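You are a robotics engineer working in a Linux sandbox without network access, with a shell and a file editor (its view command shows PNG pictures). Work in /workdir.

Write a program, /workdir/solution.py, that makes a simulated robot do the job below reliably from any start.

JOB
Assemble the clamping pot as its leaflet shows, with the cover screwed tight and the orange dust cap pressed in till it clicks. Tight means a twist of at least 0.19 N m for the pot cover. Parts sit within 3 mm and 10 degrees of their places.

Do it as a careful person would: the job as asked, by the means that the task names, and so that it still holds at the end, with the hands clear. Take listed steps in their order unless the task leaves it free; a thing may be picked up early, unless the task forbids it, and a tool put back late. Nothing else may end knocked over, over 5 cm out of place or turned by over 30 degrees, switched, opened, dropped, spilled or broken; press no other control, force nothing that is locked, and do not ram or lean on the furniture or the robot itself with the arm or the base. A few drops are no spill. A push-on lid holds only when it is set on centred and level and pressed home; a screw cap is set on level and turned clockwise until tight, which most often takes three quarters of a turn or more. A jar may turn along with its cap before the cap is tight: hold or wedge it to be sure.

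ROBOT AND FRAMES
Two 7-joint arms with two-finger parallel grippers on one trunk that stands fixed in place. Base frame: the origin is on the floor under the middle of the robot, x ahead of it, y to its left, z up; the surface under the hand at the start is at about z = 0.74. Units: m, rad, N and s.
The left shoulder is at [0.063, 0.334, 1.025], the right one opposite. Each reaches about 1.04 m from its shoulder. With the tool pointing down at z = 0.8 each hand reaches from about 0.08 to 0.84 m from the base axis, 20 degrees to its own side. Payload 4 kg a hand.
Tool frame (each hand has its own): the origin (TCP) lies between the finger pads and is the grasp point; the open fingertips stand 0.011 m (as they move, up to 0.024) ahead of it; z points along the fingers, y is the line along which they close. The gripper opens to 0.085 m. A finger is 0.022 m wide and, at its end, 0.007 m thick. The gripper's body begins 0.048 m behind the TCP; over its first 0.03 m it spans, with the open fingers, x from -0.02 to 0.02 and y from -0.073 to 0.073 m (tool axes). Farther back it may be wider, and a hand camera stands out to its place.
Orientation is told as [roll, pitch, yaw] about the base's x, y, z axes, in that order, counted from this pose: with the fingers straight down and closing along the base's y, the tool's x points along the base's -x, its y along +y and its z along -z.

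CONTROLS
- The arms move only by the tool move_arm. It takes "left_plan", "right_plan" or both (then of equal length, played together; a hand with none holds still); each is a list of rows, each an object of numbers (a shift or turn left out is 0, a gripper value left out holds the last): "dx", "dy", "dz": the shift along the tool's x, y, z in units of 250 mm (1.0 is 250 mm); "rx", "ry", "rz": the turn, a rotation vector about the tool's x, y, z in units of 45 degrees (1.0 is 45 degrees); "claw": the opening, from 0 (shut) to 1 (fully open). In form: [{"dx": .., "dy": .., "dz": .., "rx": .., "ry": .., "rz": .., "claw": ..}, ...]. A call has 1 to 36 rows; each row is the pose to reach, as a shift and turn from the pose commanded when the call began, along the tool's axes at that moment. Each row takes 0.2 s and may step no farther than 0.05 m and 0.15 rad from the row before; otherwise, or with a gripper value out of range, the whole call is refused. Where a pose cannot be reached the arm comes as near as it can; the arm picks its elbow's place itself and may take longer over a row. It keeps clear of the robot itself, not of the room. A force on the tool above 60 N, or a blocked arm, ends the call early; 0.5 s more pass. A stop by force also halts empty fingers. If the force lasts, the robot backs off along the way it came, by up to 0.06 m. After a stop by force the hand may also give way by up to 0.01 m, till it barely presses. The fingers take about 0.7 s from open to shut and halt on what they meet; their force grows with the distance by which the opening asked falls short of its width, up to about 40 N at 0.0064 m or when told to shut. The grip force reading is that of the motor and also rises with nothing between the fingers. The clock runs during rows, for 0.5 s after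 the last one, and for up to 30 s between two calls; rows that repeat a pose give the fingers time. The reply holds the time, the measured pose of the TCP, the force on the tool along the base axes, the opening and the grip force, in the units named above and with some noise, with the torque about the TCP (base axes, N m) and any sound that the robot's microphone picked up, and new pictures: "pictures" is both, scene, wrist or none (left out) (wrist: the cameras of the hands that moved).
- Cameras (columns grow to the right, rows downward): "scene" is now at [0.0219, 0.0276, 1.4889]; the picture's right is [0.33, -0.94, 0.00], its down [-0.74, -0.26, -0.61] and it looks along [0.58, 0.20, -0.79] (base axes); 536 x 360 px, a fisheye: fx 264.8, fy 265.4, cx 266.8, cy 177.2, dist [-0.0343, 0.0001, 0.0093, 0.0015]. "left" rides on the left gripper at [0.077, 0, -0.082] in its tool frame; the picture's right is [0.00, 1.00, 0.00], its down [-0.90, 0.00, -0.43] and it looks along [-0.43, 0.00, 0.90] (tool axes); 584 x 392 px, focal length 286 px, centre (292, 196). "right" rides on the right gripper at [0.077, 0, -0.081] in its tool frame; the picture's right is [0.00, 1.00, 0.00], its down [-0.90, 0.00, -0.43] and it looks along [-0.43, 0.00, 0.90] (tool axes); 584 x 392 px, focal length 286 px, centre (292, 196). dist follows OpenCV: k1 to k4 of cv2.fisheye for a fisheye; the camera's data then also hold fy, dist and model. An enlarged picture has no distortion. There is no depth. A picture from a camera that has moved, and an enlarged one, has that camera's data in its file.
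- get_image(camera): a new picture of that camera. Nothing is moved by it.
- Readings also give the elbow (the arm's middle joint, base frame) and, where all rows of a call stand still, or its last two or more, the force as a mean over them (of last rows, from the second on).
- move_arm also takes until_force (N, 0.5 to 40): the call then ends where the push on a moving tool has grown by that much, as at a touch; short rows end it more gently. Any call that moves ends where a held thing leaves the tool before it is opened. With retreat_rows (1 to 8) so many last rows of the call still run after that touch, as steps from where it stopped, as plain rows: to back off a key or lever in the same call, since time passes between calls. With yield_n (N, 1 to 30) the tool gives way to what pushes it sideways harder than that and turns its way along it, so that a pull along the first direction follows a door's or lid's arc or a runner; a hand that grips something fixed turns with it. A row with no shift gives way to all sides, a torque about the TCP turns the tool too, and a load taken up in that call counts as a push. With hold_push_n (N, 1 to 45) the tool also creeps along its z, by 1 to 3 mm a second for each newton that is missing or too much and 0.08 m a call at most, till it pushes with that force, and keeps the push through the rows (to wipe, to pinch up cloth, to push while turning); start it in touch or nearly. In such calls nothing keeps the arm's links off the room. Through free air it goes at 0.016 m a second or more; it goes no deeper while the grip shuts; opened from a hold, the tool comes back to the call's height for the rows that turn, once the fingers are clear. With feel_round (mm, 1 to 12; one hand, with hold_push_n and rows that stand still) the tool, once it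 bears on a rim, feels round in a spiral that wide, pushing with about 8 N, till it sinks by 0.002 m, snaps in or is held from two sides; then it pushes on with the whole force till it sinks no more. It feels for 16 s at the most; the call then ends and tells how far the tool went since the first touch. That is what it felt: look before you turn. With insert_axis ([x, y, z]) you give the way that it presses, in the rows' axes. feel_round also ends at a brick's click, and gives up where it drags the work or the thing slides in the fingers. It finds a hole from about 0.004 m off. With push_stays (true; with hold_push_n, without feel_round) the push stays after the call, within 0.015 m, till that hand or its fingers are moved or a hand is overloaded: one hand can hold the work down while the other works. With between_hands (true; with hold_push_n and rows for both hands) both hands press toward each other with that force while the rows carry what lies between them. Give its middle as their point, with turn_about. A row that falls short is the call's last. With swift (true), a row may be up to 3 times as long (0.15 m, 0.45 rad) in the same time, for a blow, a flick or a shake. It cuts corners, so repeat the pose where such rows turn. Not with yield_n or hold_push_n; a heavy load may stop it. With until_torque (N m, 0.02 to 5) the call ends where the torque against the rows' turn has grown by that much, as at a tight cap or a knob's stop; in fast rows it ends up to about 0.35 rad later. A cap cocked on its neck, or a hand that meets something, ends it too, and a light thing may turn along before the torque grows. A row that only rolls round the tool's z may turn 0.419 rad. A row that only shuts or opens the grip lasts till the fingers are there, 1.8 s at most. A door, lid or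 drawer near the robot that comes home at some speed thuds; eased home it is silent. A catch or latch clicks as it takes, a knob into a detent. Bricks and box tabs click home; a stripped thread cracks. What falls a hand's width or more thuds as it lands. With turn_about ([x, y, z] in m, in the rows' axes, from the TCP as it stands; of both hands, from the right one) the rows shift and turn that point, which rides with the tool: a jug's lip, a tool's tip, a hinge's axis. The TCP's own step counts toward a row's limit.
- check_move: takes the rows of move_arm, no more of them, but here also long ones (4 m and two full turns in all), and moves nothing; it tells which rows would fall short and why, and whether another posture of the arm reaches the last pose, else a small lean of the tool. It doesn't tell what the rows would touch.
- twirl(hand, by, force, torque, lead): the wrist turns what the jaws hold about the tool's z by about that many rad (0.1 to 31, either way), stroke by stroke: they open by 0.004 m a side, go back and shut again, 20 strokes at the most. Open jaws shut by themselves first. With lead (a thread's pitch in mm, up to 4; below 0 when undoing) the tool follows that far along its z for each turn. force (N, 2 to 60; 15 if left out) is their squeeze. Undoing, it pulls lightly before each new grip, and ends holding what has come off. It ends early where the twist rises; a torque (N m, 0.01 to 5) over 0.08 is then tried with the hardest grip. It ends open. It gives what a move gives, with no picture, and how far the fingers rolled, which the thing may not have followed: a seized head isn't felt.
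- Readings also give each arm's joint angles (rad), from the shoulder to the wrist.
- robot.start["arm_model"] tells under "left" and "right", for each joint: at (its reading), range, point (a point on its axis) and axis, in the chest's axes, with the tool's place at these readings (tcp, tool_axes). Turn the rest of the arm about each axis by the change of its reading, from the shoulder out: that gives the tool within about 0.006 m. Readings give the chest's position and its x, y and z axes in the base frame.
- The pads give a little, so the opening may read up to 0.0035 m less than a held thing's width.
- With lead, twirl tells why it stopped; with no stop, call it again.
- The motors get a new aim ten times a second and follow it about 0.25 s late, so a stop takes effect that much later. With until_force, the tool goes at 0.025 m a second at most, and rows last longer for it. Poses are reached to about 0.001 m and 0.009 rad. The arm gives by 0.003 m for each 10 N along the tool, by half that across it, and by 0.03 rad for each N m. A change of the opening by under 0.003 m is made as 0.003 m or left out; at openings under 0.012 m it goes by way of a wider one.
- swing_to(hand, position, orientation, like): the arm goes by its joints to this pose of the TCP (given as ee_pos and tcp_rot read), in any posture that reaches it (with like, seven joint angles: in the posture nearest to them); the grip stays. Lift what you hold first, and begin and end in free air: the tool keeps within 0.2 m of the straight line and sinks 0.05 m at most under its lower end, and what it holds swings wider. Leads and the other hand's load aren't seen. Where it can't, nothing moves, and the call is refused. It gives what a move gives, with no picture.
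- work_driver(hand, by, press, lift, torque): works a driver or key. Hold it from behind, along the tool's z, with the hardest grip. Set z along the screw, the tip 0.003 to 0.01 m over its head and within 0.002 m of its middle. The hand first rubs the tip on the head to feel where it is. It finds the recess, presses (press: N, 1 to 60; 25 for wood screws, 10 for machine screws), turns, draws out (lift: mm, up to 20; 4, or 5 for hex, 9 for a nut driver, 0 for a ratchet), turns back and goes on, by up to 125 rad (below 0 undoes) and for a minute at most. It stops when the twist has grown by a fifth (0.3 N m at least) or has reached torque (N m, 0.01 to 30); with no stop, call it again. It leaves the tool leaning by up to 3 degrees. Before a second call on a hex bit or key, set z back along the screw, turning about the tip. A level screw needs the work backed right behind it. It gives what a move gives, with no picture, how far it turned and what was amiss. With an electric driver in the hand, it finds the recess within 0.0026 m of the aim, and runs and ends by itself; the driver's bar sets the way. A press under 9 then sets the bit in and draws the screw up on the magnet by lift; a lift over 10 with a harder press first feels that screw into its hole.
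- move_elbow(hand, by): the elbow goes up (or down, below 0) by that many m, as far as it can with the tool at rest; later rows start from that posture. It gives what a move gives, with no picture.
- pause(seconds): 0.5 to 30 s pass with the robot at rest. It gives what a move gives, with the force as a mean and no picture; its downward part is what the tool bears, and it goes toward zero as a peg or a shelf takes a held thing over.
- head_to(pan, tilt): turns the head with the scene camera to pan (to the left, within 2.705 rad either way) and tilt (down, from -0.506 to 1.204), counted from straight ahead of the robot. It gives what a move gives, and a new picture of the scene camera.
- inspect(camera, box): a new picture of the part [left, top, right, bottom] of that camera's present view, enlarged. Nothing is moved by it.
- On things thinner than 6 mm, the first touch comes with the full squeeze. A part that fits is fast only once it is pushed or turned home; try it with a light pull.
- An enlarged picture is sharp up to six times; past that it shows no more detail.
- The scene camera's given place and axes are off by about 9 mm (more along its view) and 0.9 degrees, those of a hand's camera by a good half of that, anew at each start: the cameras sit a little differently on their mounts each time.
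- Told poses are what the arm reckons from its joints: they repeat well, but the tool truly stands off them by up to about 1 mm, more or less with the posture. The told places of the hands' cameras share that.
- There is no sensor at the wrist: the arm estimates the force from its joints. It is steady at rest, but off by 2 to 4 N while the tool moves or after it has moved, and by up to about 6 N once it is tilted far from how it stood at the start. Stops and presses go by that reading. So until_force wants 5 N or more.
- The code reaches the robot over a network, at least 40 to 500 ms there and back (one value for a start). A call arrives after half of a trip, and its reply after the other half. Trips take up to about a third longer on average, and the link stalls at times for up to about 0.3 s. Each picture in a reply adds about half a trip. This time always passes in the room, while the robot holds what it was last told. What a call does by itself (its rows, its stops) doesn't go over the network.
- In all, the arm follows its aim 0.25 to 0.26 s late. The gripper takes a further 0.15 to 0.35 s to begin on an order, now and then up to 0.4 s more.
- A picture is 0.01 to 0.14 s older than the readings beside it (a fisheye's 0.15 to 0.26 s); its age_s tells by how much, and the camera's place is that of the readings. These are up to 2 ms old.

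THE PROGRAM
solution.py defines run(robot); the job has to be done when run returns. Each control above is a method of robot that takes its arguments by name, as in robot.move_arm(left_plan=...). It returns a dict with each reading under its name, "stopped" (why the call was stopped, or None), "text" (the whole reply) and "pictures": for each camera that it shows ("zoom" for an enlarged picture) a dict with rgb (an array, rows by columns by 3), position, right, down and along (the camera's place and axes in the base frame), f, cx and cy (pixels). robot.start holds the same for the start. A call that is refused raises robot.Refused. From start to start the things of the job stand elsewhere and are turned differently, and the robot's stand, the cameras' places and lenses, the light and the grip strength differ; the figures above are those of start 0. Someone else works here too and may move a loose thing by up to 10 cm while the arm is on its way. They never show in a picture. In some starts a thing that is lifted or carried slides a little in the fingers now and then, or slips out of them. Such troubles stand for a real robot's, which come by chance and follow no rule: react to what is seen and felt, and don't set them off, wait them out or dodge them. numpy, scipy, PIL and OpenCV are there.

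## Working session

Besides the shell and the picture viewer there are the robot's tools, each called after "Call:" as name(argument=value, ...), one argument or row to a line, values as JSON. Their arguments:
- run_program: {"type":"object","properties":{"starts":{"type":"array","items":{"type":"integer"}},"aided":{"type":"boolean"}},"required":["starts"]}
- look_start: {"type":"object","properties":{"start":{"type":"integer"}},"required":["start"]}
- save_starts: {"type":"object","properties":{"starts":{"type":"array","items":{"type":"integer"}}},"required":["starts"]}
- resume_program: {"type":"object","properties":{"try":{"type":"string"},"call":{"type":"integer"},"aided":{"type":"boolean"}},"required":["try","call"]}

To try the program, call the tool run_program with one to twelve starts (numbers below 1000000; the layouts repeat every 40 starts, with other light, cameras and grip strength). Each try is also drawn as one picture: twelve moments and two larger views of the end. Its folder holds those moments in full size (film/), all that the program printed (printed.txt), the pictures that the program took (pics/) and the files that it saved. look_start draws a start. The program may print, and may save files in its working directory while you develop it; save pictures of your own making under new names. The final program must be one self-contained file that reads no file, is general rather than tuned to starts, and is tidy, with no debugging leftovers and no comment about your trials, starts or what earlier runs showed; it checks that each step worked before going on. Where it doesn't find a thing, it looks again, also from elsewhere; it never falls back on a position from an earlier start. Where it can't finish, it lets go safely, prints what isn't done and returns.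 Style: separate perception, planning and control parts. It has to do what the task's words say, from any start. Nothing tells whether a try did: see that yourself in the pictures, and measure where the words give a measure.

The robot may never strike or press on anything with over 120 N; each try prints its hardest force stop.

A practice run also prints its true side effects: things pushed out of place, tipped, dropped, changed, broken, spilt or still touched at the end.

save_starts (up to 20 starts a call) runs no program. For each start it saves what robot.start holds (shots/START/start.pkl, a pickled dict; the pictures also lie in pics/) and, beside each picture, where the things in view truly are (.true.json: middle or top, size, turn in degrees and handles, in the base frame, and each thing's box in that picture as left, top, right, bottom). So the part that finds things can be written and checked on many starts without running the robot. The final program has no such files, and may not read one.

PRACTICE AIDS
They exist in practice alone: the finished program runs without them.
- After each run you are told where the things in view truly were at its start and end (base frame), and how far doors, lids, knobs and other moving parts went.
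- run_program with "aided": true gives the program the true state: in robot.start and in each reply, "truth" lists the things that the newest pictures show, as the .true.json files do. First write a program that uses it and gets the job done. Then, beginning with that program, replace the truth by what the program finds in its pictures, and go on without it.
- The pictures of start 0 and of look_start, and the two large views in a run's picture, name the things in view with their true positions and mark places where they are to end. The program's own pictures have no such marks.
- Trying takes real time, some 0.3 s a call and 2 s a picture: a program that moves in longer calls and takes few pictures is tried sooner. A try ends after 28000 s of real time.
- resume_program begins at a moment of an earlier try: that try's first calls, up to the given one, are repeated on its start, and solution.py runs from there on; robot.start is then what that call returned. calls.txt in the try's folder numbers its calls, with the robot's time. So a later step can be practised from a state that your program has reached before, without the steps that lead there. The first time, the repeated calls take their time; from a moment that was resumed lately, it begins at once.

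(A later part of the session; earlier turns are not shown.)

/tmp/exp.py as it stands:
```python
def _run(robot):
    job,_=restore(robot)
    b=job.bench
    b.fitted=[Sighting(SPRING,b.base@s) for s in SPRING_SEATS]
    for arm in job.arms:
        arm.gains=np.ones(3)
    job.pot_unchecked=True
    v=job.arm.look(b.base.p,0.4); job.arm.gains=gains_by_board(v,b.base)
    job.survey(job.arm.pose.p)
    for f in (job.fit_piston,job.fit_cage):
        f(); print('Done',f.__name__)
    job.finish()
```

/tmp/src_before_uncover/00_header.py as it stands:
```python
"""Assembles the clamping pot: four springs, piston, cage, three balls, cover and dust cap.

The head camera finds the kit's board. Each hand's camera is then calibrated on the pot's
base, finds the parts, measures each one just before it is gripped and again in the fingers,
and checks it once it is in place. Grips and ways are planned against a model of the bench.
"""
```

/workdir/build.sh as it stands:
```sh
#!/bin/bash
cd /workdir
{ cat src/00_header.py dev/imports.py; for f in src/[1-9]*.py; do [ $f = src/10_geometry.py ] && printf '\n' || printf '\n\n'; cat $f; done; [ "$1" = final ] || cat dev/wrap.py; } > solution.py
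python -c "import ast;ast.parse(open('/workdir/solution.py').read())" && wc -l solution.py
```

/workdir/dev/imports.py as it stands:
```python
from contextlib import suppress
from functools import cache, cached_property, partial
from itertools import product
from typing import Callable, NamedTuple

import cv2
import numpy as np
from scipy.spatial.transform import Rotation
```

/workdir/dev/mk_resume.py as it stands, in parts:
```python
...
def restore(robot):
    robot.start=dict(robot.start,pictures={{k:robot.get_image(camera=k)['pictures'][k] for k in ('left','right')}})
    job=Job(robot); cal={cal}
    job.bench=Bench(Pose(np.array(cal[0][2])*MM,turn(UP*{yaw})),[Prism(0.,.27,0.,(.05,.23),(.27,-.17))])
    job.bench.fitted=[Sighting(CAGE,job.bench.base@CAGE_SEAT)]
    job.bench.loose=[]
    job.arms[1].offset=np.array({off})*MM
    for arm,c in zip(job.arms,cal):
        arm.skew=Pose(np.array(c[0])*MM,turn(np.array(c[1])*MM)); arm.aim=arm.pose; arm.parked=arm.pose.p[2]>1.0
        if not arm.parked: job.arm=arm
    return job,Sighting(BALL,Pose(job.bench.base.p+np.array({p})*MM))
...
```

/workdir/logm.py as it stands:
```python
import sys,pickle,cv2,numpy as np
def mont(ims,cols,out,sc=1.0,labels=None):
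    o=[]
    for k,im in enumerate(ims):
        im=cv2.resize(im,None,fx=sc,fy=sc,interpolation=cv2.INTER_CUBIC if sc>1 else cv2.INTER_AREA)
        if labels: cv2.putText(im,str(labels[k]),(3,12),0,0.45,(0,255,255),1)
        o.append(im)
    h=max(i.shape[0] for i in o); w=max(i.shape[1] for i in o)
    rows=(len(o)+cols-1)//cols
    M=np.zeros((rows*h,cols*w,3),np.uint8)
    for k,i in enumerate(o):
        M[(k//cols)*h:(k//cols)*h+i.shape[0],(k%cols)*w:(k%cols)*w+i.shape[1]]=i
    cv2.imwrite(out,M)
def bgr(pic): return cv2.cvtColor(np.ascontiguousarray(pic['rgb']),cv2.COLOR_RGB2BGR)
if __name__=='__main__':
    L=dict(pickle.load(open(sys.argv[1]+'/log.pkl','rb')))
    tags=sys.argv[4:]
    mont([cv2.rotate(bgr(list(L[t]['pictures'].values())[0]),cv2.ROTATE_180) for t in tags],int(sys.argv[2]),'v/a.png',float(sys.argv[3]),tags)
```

View /workdir/runs/082_start339/film.png

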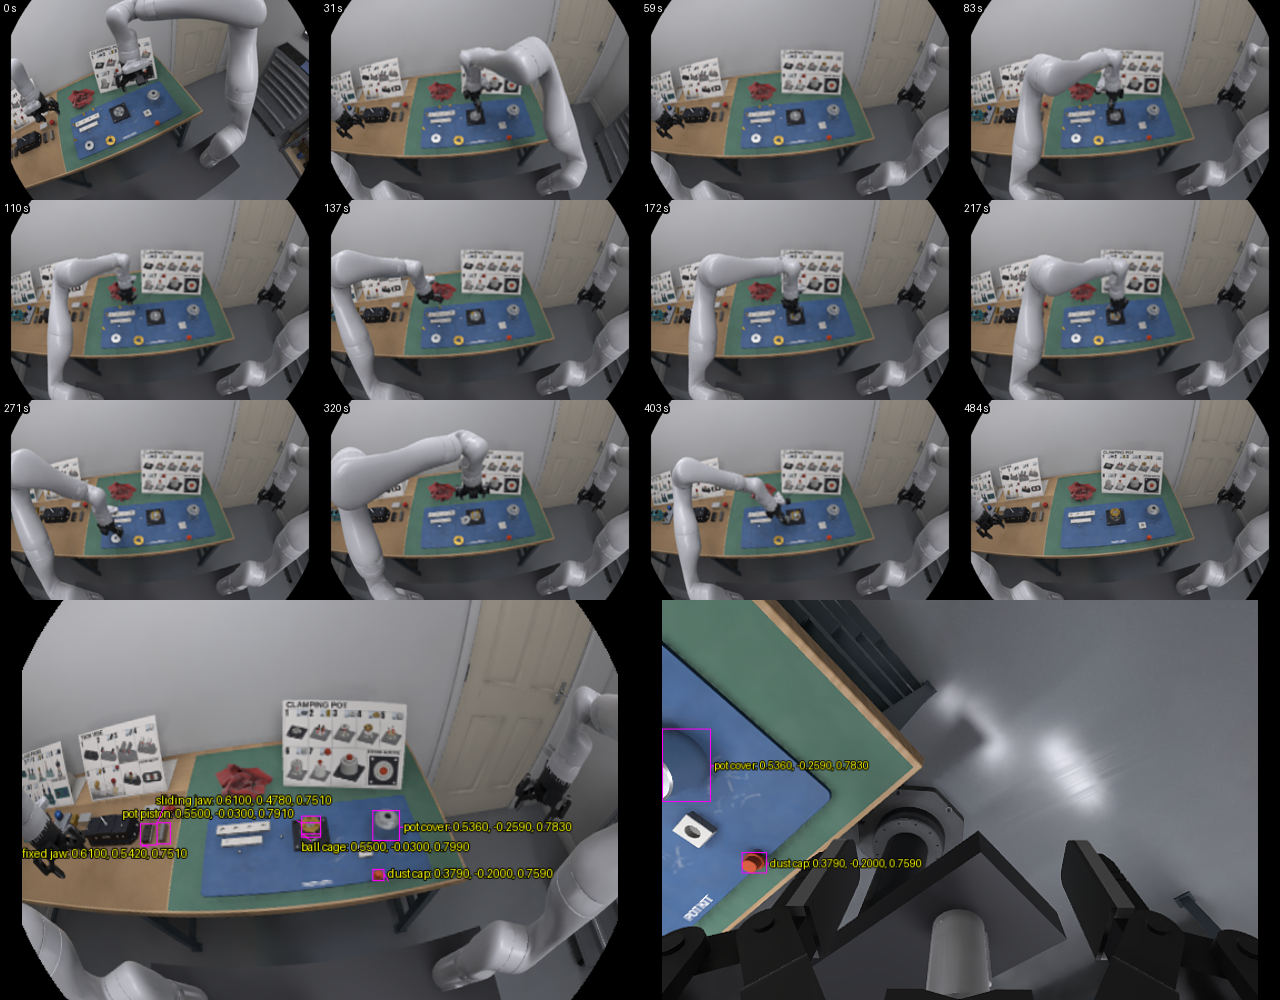

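```bash
cd /workdir && sed -i 's/arm.parked=arm.pose.p\[2\]>1.0/arm.parked=gap(arm.pose.p,arm.rest.p)<.03/' dev/mk_resume.py && grep -n parked dev/mk_resume.py && ./build.sh
```

```text
16:        arm.skew=Pose(np.array(c[0])*MM,turn(np.array(c[1])*MM)); arm.aim=arm.pose; arm.parked=gap(arm.pose.p,arm.rest.p)<.03
17:        if not arm.parked: job.arm=arm
2217 solution.py
```

Call:
run_program(
  starts=[342,343,344,345,346,347,348,349,350,351,352,353],
)

```text
start 342: the program ran to its end; ended at 688 s after 333 calls; force stops 0; side effects: none; picture: runs/083_start342/film.png
truly, at the start (base frame, m): die spring middle [0.607, 0.006, 0.759], turned -2.0 degrees; die spring middle [0.41, 0.239, 0.759], turned 139.0 degrees; die spring middle [0.679, 0.201, 0.751], turned -166.0 degrees; die spring middle [0.508, 0.044, 0.759], turned -146.0 degrees; pot piston middle [0.439, 0.034, 0.756], turned 60.0 degrees; ball cage middle [0.493, 0.273, 0.751], turned 113.0 degrees; steel ball middle [0.571, 0.108, 0.754], turned 85.0 degrees; steel ball middle [0.584, 0.165, 0.766], turned 14.0 degrees; steel ball middle [0.401, 0.157, 0.754], turned -100.0 degrees; pot cover middle [0.608, -0.323, 0.783], turned -132.0 degrees; dust cap middle [0.391, -0.284, 0.759], turned 29.0 degrees; clamping pot base middle [0.55, -0.08, 0.772], turned -90.0 degrees; pot kit board middle [0.52, -0.08, 0.75], turned -90.0 degrees; sliding jaw middle [0.61, 0.428, 0.751], turned 92.0 degrees; clamping knob middle [0.697, 0.408, 0.758], turned -90.0 degrees; towel middle [0.796, 0.145, 0.759], its own corners [[0.779, 0.136, 0.741], [0.737, 0.061, 0.752], [0.846, 0.06, 0.741], [0.881, 0.263, 0.741]], 25% lying open
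truly, at the end (base frame, m): die spring middle [0.566, -0.065, 0.772], turned 69.0 degrees; die spring middle [0.565, -0.096, 0.772], turned 120.0 degrees; die spring middle [0.535, -0.096, 0.772], turned -107.0 degrees; die spring middle [0.535, -0.065, 0.772], turned -156.0 degrees; pot piston middle [0.55, -0.08, 0.791], turned 60.0 degrees; ball cage middle [0.55, -0.08, 0.799], turned 30.0 degrees; steel ball middle [0.57, -0.08, 0.804], turned 64.0 degrees; steel ball middle [0.54, -0.062, 0.804], turned 16.0 degrees; steel ball middle [0.54, -0.097, 0.804], turned -96.0 degrees; pot cover middle [0.55, -0.08, 0.795], turned -132.0 degrees; dust cap middle [0.55, -0.08, 0.835], turned 29.0 degrees; fixed jaw middle [0.61, 0.492, 0.751], turned 92.0 degrees; sliding jaw middle [0.61, 0.428, 0.751], turned 92.0 degrees
clean

start 343: the program ran to its end; ended at 812 s after 387 calls; force stops 0; side effects: none; picture: runs/083_start343/film.png
truly, at the start (base frame, m): die spring middle [0.629, -0.039, 0.759], turned 78.0 degrees; die spring middle [0.544, 0.217, 0.751], turned 101.0 degrees; die spring middle [0.669, 0.138, 0.759], turned -163.0 degrees; die spring middle [0.733, 0.112, 0.751], turned -98.0 degrees; pot piston middle [0.461, 0.186, 0.756], turned 73.0 degrees; ball cage middle [0.69, 0.2, 0.753], turned -31.0 degrees; steel ball middle [0.601, 0.165, 0.754], turned 149.0 degrees; steel ball middle [0.476, 0.064, 0.754], turned 23.0 degrees; steel ball middle [0.562, 0.1, 0.754], turned 41.0 degrees; pot cover middle [0.575, -0.383, 0.783], turned 70.0 degrees; dust cap middle [0.696, -0.309, 0.759], turned -56.0 degrees; clamping pot base middle [0.6, -0.13, 0.772], turned -90.0 degrees; pot kit board middle [0.57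, -0.13, 0.75], turned -90.0 degrees; sliding jaw middle [0.66, 0.378, 0.751], turned 92.0 degrees; clamping knob middle [0.747, 0.358, 0.758], turned -90.0 degrees; fixed jaw middle [0.66, 0.442, 0.751], turned 92.0 degrees
truly, at the end (base frame, m): die spring middle [0.616, -0.115, 0.772], turned 87.0 degrees; die spring middle [0.615, -0.146, 0.772], turned 69.0 degrees; die spring middle [0.585, -0.114, 0.772], turned 178.0 degrees; die spring middle [0.585, -0.145, 0.772], turned -48.0 degrees; pot piston middle [0.6, -0.13, 0.791], turned 62.0 degrees; ball cage middle [0.601, -0.131, 0.799], turned 30.0 degrees; steel ball middle [0.591, -0.148, 0.804], turned -179.0 degrees; steel ball middle [0.59, -0.113, 0.804], turned 23.0 degrees; steel ball middle [0.62, -0.13, 0.804], turned 42.0 degrees; pot cover middle [0.6, -0.13, 0.795], turned 73.0 degrees; dust cap middle [0.6, -0.13, 0.835], turned -56.0 degrees; fixed jaw middle [0.66, 0.442, 0.751], turned 92.0 degrees
Setback: the spring doesn't look as it did from above; Setback: the part slipped out of the fingers

start 344: the program ran to its end; ended at 714 s after 365 calls; force stops 0; side effects: none; picture: runs/083_start344/film.png
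truly, at the start (base frame, m): die spring middle [0.589, 0.293, 0.759], turned 122.0 degrees; die spring middle [0.474, 0.294, 0.759], turned 51.0 degrees; die spring middle [0.645, 0.168, 0.759], turned -149.0 degrees; die spring middle [0.666, 0.11, 0.759], turned -173.0 degrees; pot piston middle [0.414, 0.259, 0.756], turned -22.0 degrees; ball cage middle [0.411, 0.165, 0.753], turned -89.0 degrees; steel ball middle [0.593, 0.187, 0.766], turned 123.0 degrees; steel ball middle [0.614, 0.331, 0.746], turned 96.0 degrees; steel ball middle [0.463, 0.126, 0.754], turned 150.0 degrees; pot cover middle [0.59, -0.199, 0.783], turned -90.0 degrees; dust cap middle [0.616, -0.299, 0.759], turned -25.0 degrees; clamping pot base middle [0.55, -0.03, 0.772], turned -90.0 degrees; pot kit board middle [0.52, -0.03, 0.75], turned -90.0 degrees; sliding jaw middle [0.61, 0.478, 0.751], turned 92.0 degrees; clamping knob middle [0.697, 0.458, 0.758], turned -90.0 degrees; fixed jaw middle [0.61, 0.542, 0.751], turned 92.0 degrees
truly, at the end (base frame, m): die spring middle [0.536, -0.045, 0.772], turned -158.0 degrees; die spring middle [0.565, -0.046, 0.772], turned 44.0 degrees; die spring middle [0.536, -0.015, 0.772], turned -173.0 degrees; die spring middle [0.565, -0.015, 0.772], turned -114.0 degrees; pot piston middle [0.55, -0.03, 0.791], turned -19.0 degrees; ball cage middle [0.55, -0.03, 0.799], turned -91.0 degrees; steel ball middle [0.54, -0.048, 0.804], turned 136.0 degrees; steel ball middle [0.57, -0.031, 0.804], turned 117.0 degrees; steel ball middle [0.541, -0.013, 0.804], turned 151.0 degrees; pot cover middle [0.55, -0.03, 0.795], turned -85.0 degrees; dust cap middle [0.55, -0.03, 0.835], turned -21.0 degrees; fixed jaw middle [0.61, 0.542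, 0.751], turned 92.0 degrees; sliding jaw middle [0.61, 0.478, 0.751], turned 92.0 degrees
Setback: the part slipped out of the fingers; Setback: the part slipped out of the fingers

start 345: the program ran to its end; ended at 769 s after 369 calls; force stops 0; side effects: none; picture: runs/083_start345/film.png
truly, at the start (base frame, m): die spring middle [0.788, 0.071, 0.746], turned 90.0 degrees; die spring middle [0.713, 0.296, 0.759], turned -129.0 degrees; die spring middle [0.59, 0.227, 0.759], turned -114.0 degrees; die spring middle [0.533, 0.208, 0.759], turned -165.0 degrees; pot piston middle [0.556, 0.281, 0.756], turned 104.0 degrees; ball cage middle [0.539, 0.077, 0.753], turned -152.0 degrees; steel ball middle [0.679, 0.288, 0.754], turned 76.0 degrees; steel ball middle [0.54, 0.154, 0.754], turned 44.0 degrees; pot cover middle [0.692, -0.273, 0.783], turned -159.0 degrees; dust cap middle [0.551, -0.283, 0.759], turned 45.0 degrees; sliding jaw middle [0.71, 0.478, 0.751], turned 92.0 degrees; pot kit board middle [0.62, -0.03, 0.75], turned -90.0 degrees; fixed jaw middle [0.71, 0.542, 0.751], turned 92.0 degrees; clamping pot base middle [0.65, -0.03, 0.772], turned -90.0 degrees; clamping knob middle [0.797, 0.458, 0.758], turned -90.0 degrees; aluminium billet middle [0.801, 0.54, 0.757], turned 2.0 degrees
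truly, at the end (base frame, m): die spring middle [0.665, -0.045, 0.772], turned 52.0 degrees; die spring middle [0.635, -0.044, 0.772], turned -89.0 degrees; die spring middle [0.665, -0.015, 0.772], turned -64.0 degrees; die spring middle [0.635, -0.015, 0.772], turned 175.0 degrees; pot piston middle [0.65, -0.03, 0.791], turned 104.0 degrees; ball cage middle [0.651, -0.03, 0.799], turned 149.0 degrees; steel ball middle [0.641, -0.048, 0.804], turned 74.0 degrees; steel ball middle [0.671, -0.031, 0.804], turned 44.0 degrees; pot cover middle [0.65, -0.03, 0.795], turned -160.0 degrees; dust cap middle [0.65, -0.03, 0.835], turned 45.0 degrees
clean

start 346: the program ran to its end; ended at 719 s after 335 calls; force stops 0; side effects: none; picture: runs/083_start346/film.png
truly, at the start (base frame, m): die spring middle [0.664, 0.181, 0.759], turned 81.0 degrees; die spring middle [0.671, 0.367, 0.751], turned -137.0 degrees; die spring middle [0.836, 0.171, 0.751], turned -127.0 degrees; die spring middle [0.837, 0.26, 0.751], turned -172.0 degrees; pot piston middle [0.634, 0.244, 0.756], turned -99.0 degrees; ball cage middle [0.74, 0.367, 0.752], turned 58.0 degrees; steel ball middle [0.561, 0.091, 0.754], turned 119.0 degrees; steel ball middle [0.692, 0.179, 0.766], turned 146.0 degrees; steel ball middle [0.624, 0.326, 0.754], turned 116.0 degrees; pot cover middle [0.73, -0.232, 0.783], turned -35.0 degrees; dust cap middle [0.535, -0.104, 0.759], turned -12.0 degrees; pot kit board middle [0.67, 0.02, 0.75], turned -90.0 degrees; clamping pot base middle [0.7, 0.02, 0.772], turned -90.0 degrees
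truly, at the end (base frame, m): die spring middle [0.715, 0.035, 0.772], turned 136.0 degrees; die spring middle [0.715, 0.005, 0.772], turned -177.0 degrees; die spring middle [0.685, 0.035, 0.772], turned -158.0 degrees; die spring middle [0.685, 0.005, 0.772], turned -133.0 degrees; pot piston middle [0.7, 0.02, 0.791], turned -110.0 degrees; ball cage middle [0.7, 0.02, 0.799], turned 29.0 degrees; steel ball middle [0.691, 0.038, 0.804], turned 119.0 degrees; steel ball middle [0.689, 0.003, 0.804], turned 136.0 degrees; steel ball middle [0.72, 0.019, 0.804], turned 98.0 degrees; pot cover middle [0.7, 0.02, 0.795], turned -26.0 degrees; dust cap middle [0.7, 0.02, 0.835], turned -2.0 degrees
Setback: the spring doesn't look as it did from above

start 347: the program ran to its end; ended at 670 s after 326 calls; force stops 0; side effects: none; picture: runs/083_start347/film.png
truly, at the start (base frame, m): die spring middle [0.411, 0.082, 0.759], turned -113.0 degrees; die spring middle [0.664, 0.006, 0.759], turned 41.0 degrees; die spring middle [0.511, -0.039, 0.759], turned 79.0 degrees; die spring middle [0.625, 0.231, 0.751], turned -16.0 degrees; pot piston middle [0.652, 0.166, 0.756], turned -32.0 degrees; ball cage middle [0.473, 0.223, 0.751], turned 105.0 degrees; steel ball middle [0.422, 0.122, 0.754], turned -124.0 degrees; steel ball middle [0.608, 0.035, 0.766], turned 101.0 degrees; steel ball middle [0.675, 0.068, 0.746], turned -102.0 degrees; pot cover middle [0.393, -0.247, 0.783], turned -118.0 degrees; dust cap middle [0.416, -0.354, 0.759], turned -145.0 degrees; clamping pot base middle [0.55, -0.13, 0.772], turned -90.0 degrees; pot kit board middle [0.52, -0.13, 0.75], turned -90.0 degrees; sliding jaw middle [0.61, 0.378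, 0.751], turned 92.0 degrees; clamping knob middle [0.697, 0.358, 0.758], turned -90.0 degrees; fixed jaw middle [0.61, 0.442, 0.751], turned 92.0 degrees
truly, at the end (base frame, m): die spring middle [0.536, -0.145, 0.772], turned -34.0 degrees; die spring middle [0.536, -0.115, 0.772], turned 30.0 degrees; die spring middle [0.566, -0.115, 0.772], turned 159.0 degrees; die spring middle [0.565, -0.145, 0.772], turned -53.0 degrees; pot piston middle [0.55, -0.13, 0.791], turned -32.0 degrees; ball cage middle [0.55, -0.13, 0.799], turned 150.0 degrees; steel ball middle [0.54, -0.148, 0.804], turned -118.0 degrees; steel ball middle [0.57, -0.13, 0.804], turned 100.0 degrees; steel ball middle [0.54, -0.113, 0.804], turned -104.0 degrees; pot cover middle [0.55, -0.13, 0.795], turned -114.0 degrees; dust cap middle [0.551, -0.13, 0.835], turned -145.0 degrees; fixed jaw middle [0.61, 0.442, 0.751], turned 92.0 degrees; sliding jaw middle [0.61, 0.378, 0.751], turned 92.0 degrees
clean

start 348: the program ran to its end; ended at 651 s after 323 calls; force stops 0; side effects: none; picture: runs/083_start348/film.png
truly, at the start (base frame, m): die spring middle [0.677, 0.139, 0.751], turned -165.0 degrees; die spring middle [0.625, 0.26, 0.759], turned 154.0 degrees; die spring middle [0.49, 0.304, 0.759], turned 168.0 degrees; die spring middle [0.511, 0.25, 0.759], turned -77.0 degrees; pot piston middle [0.562, 0.389, 0.748], turned 151.0 degrees; ball cage middle [0.46, 0.165, 0.753], turned -70.0 degrees; steel ball middle [0.593, 0.33, 0.754], turned 6.0 degrees; steel ball middle [0.522, 0.245, 0.754], turned 1.0 degrees; steel ball middle [0.513, 0.105, 0.754], turned 157.0 degrees; pot cover middle [0.458, -0.19, 0.783], turned -35.0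 degrees; dust cap middle [0.359, -0.123, 0.754], turned 38.0 degrees; clamping pot base middle [0.55, 0.02, 0.772], turned -90.0 degrees; pot kit board middle [0.52, 0.02, 0.75], turned -90.0 degrees; sliding jaw middle [0.61, 0.528, 0.751], turned 92.0 degrees; fixed jaw middle [0.61, 0.592, 0.751], turned 92.0 degrees; clamping knob middle [0.697, 0.508, 0.758], turned -90.0 degrees
truly, at the end (base frame, m): die spring middle [0.565, 0.034, 0.772], turned -135.0 degrees; die spring middle [0.535, 0.005, 0.772], turned -166.0 degrees; die spring middle [0.565, 0.005, 0.772], turned 117.0 degrees; die spring middle [0.535, 0.036, 0.772], turned -97.0 degrees; pot piston middle [0.55, 0.02, 0.791], turned 71.0 degrees; ball cage middle [0.55, 0.019, 0.799], turned -90.0 degrees; steel ball middle [0.571, 0.019, 0.804], turned 32.0 degrees; steel ball middle [0.54, 0.002, 0.804], turned -26.0 degrees; steel ball middle [0.54, 0.037, 0.804], turned 159.0 degrees; pot cover middle [0.55, 0.02, 0.795], turned -35.0 degrees; dust cap middle [0.55, 0.02, 0.834], turned 42.0 degrees; fixed jaw middle [0.61, 0.592, 0.751], turned 92.0 degrees; sliding jaw middle [0.61, 0.528, 0.751], turned 92.0 degrees
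clean

start 349: the program ran to its end; ended at 943 s after 377 calls; force stops 0; side effects: none; picture: runs/083_start349/film.png
truly, at the start (base frame, m): die spring middle [0.434, 0.2, 0.759], turned 36.0 degrees; die spring middle [0.42, 0.238, 0.759], turned -41.0 degrees; die spring middle [0.594, 0.322, 0.746], turned 179.0 degrees; die spring middle [0.552, 0.293, 0.759], turned -150.0 degrees; pot piston middle [0.656, 0.321, 0.754], turned 108.0 degrees; ball cage middle [0.477, 0.135, 0.753], turned 96.0 degrees; steel ball middle [0.634, 0.104, 0.754], turned 76.0 degrees; steel ball middle [0.493, 0.27, 0.754], turned 102.0 degrees; steel ball middle [0.408, 0.107, 0.754], turned 159.0 degrees; pot cover middle [0.567, -0.147, 0.783], turned -109.0 degrees; dust cap middle [0.476, -0.212, 0.761], turned -79.0 degrees; sliding jaw middle [0.61, 0.478, 0.751], turned 92.0 degrees; clamping pot base middle [0.55, -0.03, 0.772], turned -90.0 degrees; pot kit board middle [0.52, -0.03, 0.75], turned -90.0 degrees; fixed jaw middle [0.61, 0.542, 0.751], turned 92.0 degrees; clamping knob middle [0.697, 0.458, 0.758], turned -90.0 degrees
truly, at the end (base frame, m): die spring middle [0.566, -0.015, 0.772], turned 79.0 degrees; die spring middle [0.535, -0.016, 0.772], turned -85.0 degrees; die spring middle [0.565, -0.046, 0.772], turned -96.0 degrees; die spring middle [0.535, -0.045, 0.772], turned -100.0 degrees; pot piston middle [0.55, -0.03, 0.791], turned 38.0 degrees; ball cage middle [0.551, -0.031, 0.799], turned 30.0 degrees; steel ball middle [0.571, -0.03, 0.804], turned 75.0 degrees; steel ball middle [0.54, -0.048, 0.804], turned 99.0 degrees; steel ball middle [0.54, -0.013, 0.804], turned 159.0 degrees; pot cover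 middle [0.55, -0.03, 0.795], turned -103.0 degrees; dust cap middle [0.55, -0.03, 0.834], turned -68.0 degrees; fixed jaw middle [0.61, 0.542, 0.751], turned 92.0 degrees; sliding jaw middle [0.61, 0.478, 0.751], turned 92.0 degrees
Setback: the spring doesn't look as it did from above

start 350: the program ran to its end; ended at 672 s after 323 calls; force stops 0; side effects: none; picture: runs/083_start350/film.png
truly, at the start (base frame, m): die spring middle [0.665, 0.079, 0.759], turned -29.0 degrees; die spring middle [0.423, 0.162, 0.759], turned -127.0 degrees; die spring middle [0.446, 0.254, 0.759], turned 44.0 degrees; die spring middle [0.503, 0.283, 0.751], turned -92.0 degrees; pot piston middle [0.503, 0.206, 0.756], turned 0.0 degrees; ball cage middle [0.652, 0.191, 0.753], turned 5.0 degrees; steel ball middle [0.656, 0.136, 0.754], turned -156.0 degrees; steel ball middle [0.453, 0.144, 0.754], turned 79.0 degrees; steel ball middle [0.597, 0.127, 0.766], turned -170.0 degrees; pot cover middle [0.512, -0.309, 0.783], turned 78.0 degrees; dust cap middle [0.583, -0.225, 0.759], turned 71.0 degrees; clamping pot base middle [0.55, -0.08, 0.772], turned -90.0 degrees; pot kit board middle [0.52, -0.08, 0.75], turned -90.0 degrees; sliding jaw middle [0.61, 0.428, 0.751], turned 92.0 degrees; clamping knob middle [0.697, 0.408, 0.758], turned -90.0 degrees; leaflet middle [0.835, -0.231, 0.873], turned -90.0 degrees
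truly, at the end (base frame, m): die spring middle [0.535, -0.065, 0.772], turned -138.0 degrees; die spring middle [0.535, -0.094, 0.772], turned 103.0 degrees; die spring middle [0.565, -0.095, 0.772], turned -125.0 degrees; pot piston middle [0.55, -0.08, 0.791], turned -1.0 degrees; ball cage middle [0.55, -0.081, 0.799], turned 34.0 degrees; steel ball middle [0.541, -0.099, 0.804], turned -155.0 degrees; steel ball middle [0.539, -0.064, 0.804], turned 83.0 degrees; steel ball middle [0.57, -0.079, 0.804], turned -162.0 degrees; pot cover middle [0.55, -0.08, 0.795], turned 77.0 degrees; dust cap middle [0.55, -0.08, 0.835], turned 68.0 degrees; fixed jaw middle [0.61, 0.492, 0.751], turned 92.0 degrees; sliding jaw middle [0.61, 0.428, 0.751], turned 92.0 degrees
clean

start 351: the program ran to its end; ended at 775 s after 349 calls; force stops 0; side effects: none; picture: runs/083_start351/film.png
truly, at the start (base frame, m): die spring middle [0.587, 0.061, 0.759], turned 28.0 degrees; die spring middle [0.835, 0.189, 0.751], turned 32.0 degrees; die spring middle [0.584, 0.165, 0.759], turned 17.0 degrees; die spring middle [0.719, 0.227, 0.759], turned -83.0 degrees; pot piston middle [0.76, 0.285, 0.753], turned 122.0 degrees; ball cage middle [0.662, 0.029, 0.753], turned 128.0 degrees; steel ball middle [0.635, 0.09, 0.754], turned 174.0 degrees; steel ball middle [0.831, 0.102, 0.746], turned -122.0 degrees; steel ball middle [0.757, 0.145, 0.766], turned -37.0 degrees; pot cover middle [0.756, -0.2, 0.783], turned 114.0 degrees; dust cap middle [0.533, -0.286, 0.759], turned 33.0 degrees; pot kit board middle [0.67, -0.08, 0.75], turned -90.0 degrees; clamping pot base middle [0.7, -0.08, 0.772], turned -90.0 degrees; sliding jaw middle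 [0.76, 0.428, 0.751], turned 92.0 degrees
truly, at the end (base frame, m): die spring middle [0.716, -0.064, 0.772], turned 27.0 degrees; die spring middle [0.685, -0.095, 0.772], turned 29.0 degrees; die spring middle [0.686, -0.064, 0.772], turned -63.0 degrees; die spring middle [0.715, -0.095, 0.772], turned -113.0 degrees; pot piston middle [0.7, -0.079, 0.791], turned 41.0 degrees; ball cage middle [0.701, -0.079, 0.799], turned 149.0 degrees; steel ball middle [0.721, -0.08, 0.804], turned 165.0 degrees; steel ball middle [0.69, -0.062, 0.804], turned -153.0 degrees; steel ball middle [0.69, -0.097, 0.804], turned -47.0 degrees; pot cover middle [0.7, -0.08, 0.795], turned 114.0 degrees; dust cap middle [0.7, -0.08, 0.834], turned 34.0 degrees
Setback: the spring doesn't look as it did from above

start 352: the program ran to its end; ended at 717 s after 338 calls; force stops 0; side effects: none; picture: runs/083_start352/film.png
truly, at the start (base frame, m): die spring middle [0.586, 0.006, 0.759], turned -165.0 degrees; die spring middle [0.737, 0.015, 0.751], turned 50.0 degrees; die spring middle [0.58, 0.281, 0.751], turned -81.0 degrees; die spring middle [0.68, -0.002, 0.759], turned 77.0 degrees; pot piston middle [0.54, 0.135, 0.756], turned -179.0 degrees; ball cage middle [0.52, 0.247, 0.753], turned -162.0 degrees; steel ball middle [0.734, 0.108, 0.746], turned -176.0 degrees; steel ball middle [0.645, 0.002, 0.754], turned -26.0 degrees; steel ball middle [0.452, 0.182, 0.754], turned 1.0 degrees; pot cover middle [0.587, -0.295, 0.783], turned 25.0 degrees; dust cap middle [0.447, -0.223, 0.759], turned 98.0 degrees; clamping pot base middle [0.6, -0.08, 0.772], turned -90.0 degrees; pot kit board middle [0.57, -0.08, 0.75], turned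 -90.0 degrees; sliding jaw middle [0.66, 0.428, 0.751], turned 92.0 degrees; clamping knob middle [0.747, 0.408, 0.758], turned -90.0 degrees; fixed jaw middle [0.66, 0.492, 0.751], turned 92.0 degrees
truly, at the end (base frame, m): die spring middle [0.615, -0.065, 0.772], turned -95.0 degrees; die spring middle [0.615, -0.095, 0.772], turned -112.0 degrees; die spring middle [0.586, -0.065, 0.772], turned 65.0 degrees; pot piston middle [0.6, -0.08, 0.791], turned 172.0 degrees; ball cage middle [0.601, -0.08, 0.799], turned 150.0 degrees; steel ball middle [0.59, -0.063, 0.804], turned 122.0 degrees; steel ball middle [0.621, -0.081, 0.804], turned -49.0 degrees; steel ball middle [0.591, -0.098, 0.804], turned -1.0 degrees; pot cover middle [0.6, -0.08, 0.795], turned 25.0 degrees; dust cap middle [0.6, -0.08, 0.835], turned 98.0 degrees; fixed jaw middle [0.66, 0.492, 0.751], turned 92.0 degrees
Setback: the part slipped out of the fingers

start 353: the program ran to its end; ended at 735 s after 360 calls; force stops 0; side effects: none; picture: runs/083_start353/film.png
truly, at the start (base frame, m): die spring middle [0.746, 0.198, 0.759], turned -128.0 degrees; die spring middle [0.623, 0.314, 0.751], turned -164.0 degrees; die spring middle [0.782, 0.233, 0.751], turned 33.0 degrees; die spring middle [0.686, 0.33, 0.746], turned 176.0 degrees; pot piston middle [0.552, 0.311, 0.756], turned 14.0 degrees; ball cage middle [0.506, 0.112, 0.753], turned 83.0 degrees; steel ball middle [0.73, 0.132, 0.754], turned -25.0 degrees; steel ball middle [0.604, 0.221, 0.754], turned -44.0 degrees; steel ball middle [0.562, 0.212, 0.754], turned 63.0 degrees; pot cover middle [0.686, -0.255, 0.783], turned -5.0 degrees; dust cap middle [0.612, -0.144, 0.759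], turned 140.0 degrees; clamping pot base middle [0.65, -0.03, 0.772], turned -90.0 degrees; pot kit board middle [0.62, -0.03, 0.75], turned -90.0 degrees; leaflet middle [0.935, -0.163, 0.873], turned -83.0 degrees; sliding jaw middle [0.71, 0.478, 0.751], turned 92.0 degrees
truly, at the end (base frame, m): die spring middle [0.666, -0.016, 0.772], turned -77.0 degrees; die spring middle [0.635, -0.045, 0.772], turned -115.0 degrees; die spring middle [0.636, -0.015, 0.772], turned 4.0 degrees; die spring middle [0.666, -0.045, 0.772], turned 104.0 degrees; pot piston middle [0.65, -0.03, 0.791], turned 3.0 degrees; ball cage middle [0.65, -0.03, 0.799], turned 30.0 degrees; steel ball middle [0.67, -0.03, 0.804], turned -35.0 degrees; steel ball middle [0.64, -0.012, 0.804], turned -46.0 degrees; steel ball middle [0.64, -0.048, 0.804], turned 65.0 degrees; pot cover middle [0.65, -0.03, 0.795], turned -6.0 degrees; dust cap middle [0.65, -0.03, 0.835], turned 140.0 degrees
clean
```

```bash
cd /workdir && cat dev/chk.py; python dev/chk.py 083 345:0.65:-0.03 350:0.55:-0.08 352:0.6:-0.08
```

```text
"""python dev/chk.py RUN start:x:y ... : the last look at the springs and at the balls"""
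import sys,glob,json,cv2,numpy as np
sys.path.insert(0,'/workdir')
from logm import mont
ims=[];lab=[]
for a in sys.argv[2:]:
    s,x,y=a.split(':'); base=np.array([float(x),float(y),.79]); sp=[];ba=[]
    for f in sorted(glob.glob('/workdir/runs/%03d_start%s/pics/*_zoom.json'%(int(sys.argv[1]),s))):
        d=json.load(open(f)); v=base-np.array(d['position'])
        if np.hypot(*v[:2])<.012 and int(f[-13:-10])>60:
            if abs(-v[2]-.193)<.0035: sp.append(f)
            if abs(-v[2]-.220)<.0035: ba.append(f)
    for f in sp[-1:]+ba[-1:]: ims.append(cv2.imread(f[:-4]+'png')); lab.append(f'{s} '+f[-13:-10])
mont(ims,6,'/workdir/v/a.png',.38,lab)
```

View /workdir/v/a.png

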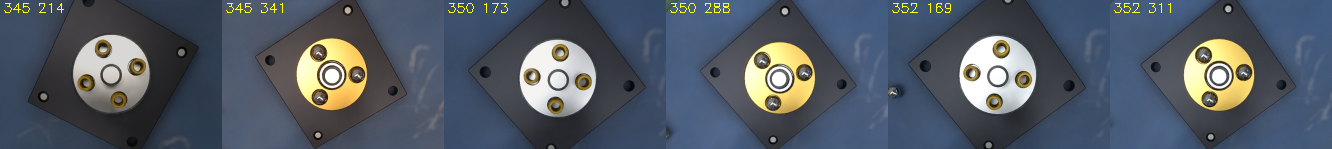

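```bash
cd /workdir && for s in 343 346 349 351; do echo == $s; grep -B3 -A4 "! the spring doesn" runs/083_start$s/log.txt | grep -v ">>" | cut -c1-170; done
```

```text
== 343
 149.6 #69 park right [-0.52, 0.15, 0.24, 1.78, -0.04, 1.23, 0.06]
 154.0 #71   see cag[90.8,329.7,6.2] q1.0 spr[69,267.9,11.1] q1.0
 157.7 #73   measure spring [69.0, 267.9, 11.0] t0 y0 d [-0.0, -0.0, -0.1] q0.00 
 157.7 #73    ! the spring doesn't look as it did from above q [0.26, 0.99, -0.11, 0.98, 0.09, 1.17, -0.0] at [669.0, 139.0, 826.0]
 163.1 #76   see cag[90.9,329.5,6] q1.0 spr[97,244.8,10.9] q1.0
 165.9 #78   see cag[91,329.7,6.1] q1.0 spr[133.3,241.5,3.1] q1.0 spr[97,245,10.8] q1.0
 169.5 #80   measure spring [96.9, 245.5, 11.0] t0 y3 d [-0.1, 0.5, 0.2] q1.00 
== 346
 100.9 #41   see spr[-36.1,160.7,10.8] q1.0 bal[-7.4,159.3,18] q0.7
 104.7 #43   measure spring [-36.1, 160.7, 11.0] t0 y1 d [0.0, 0.0, 0.2] q0.00 
 104.7 #43    ! the spring doesn't look as it did from above q [0.02, 0.89, -0.43, 1.31, 0.45, 0.89, -0.37] at [661.0, 181.0, 825.0]
 110.6 #46   see pis[-67.3,223.5,8.3] q1.0 spr[-91.7,145.9,10.8] q0.9 bal[-7.5,159.5,18] q0.7
 113.4 #48   see spr[-91.3,146.8,10.8] q1.0 bal[-138.2,69.2,6] q0.7
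 117.2 #50   measure spring [-91.6, 146.5, 11.0] t0 y1 d [-0.3, -0.4, 0.2] q1.00 
== 349
 167.2 #65   empty 3
 172.1 #67   see spr[-130.2,268,10.9] q1.0
 176.5 #69   measure spring [-130.0, 268.0, 11.0] t0 y1 d [0.1, 0.0, 0.1] q0.00 
 176.5 #69    ! the spring doesn't look as it did from above q [0.18, 0.5, -0.08, 2.05, 0.07, 0.61, -0.14] at [421.0, 239.0, 826.0]
 183.2 #72   see spr[-124.7,191.9,10.9] q1.0
 186.8 #74   see spr[-125,192,10.9] q1.0 bal[-142,136.9,6] q0.8
 191.2 #76   measure spring [-124.9, 191.9, 11.0] t0 y-0 d [0.1, -0.1, 0.1] q1.00 
== 351
 199.5 #95   see spr[135.3,269.2,3.1] q1.0 bal[130.9,180.2,-2] q0.6
 199.5 #95   clutter [37, 45]
 204.2 #97   measure spring [135.2, 269.1, 6.2] t0 y-0 d [-0.1, -0.1, 3.0] q0.00 
 204.2 #97    ! the spring doesn't look as it did from above q [0.16, 1.17, -0.07, 0.66, 0.08, 1.02, -0.04] at [828.0, 190.0, 817.0]
 211.2 #100   see spr[137,239.2,3.1] q1.0 bal[130.7,180.2,-2] q0.6
 213.7 #102   see spr[136.9,239.2,3.2] q1.0 bal[131.3,182,-2] q0.8
 213.7 #102   clutter [31, 32, 39, 54]
```

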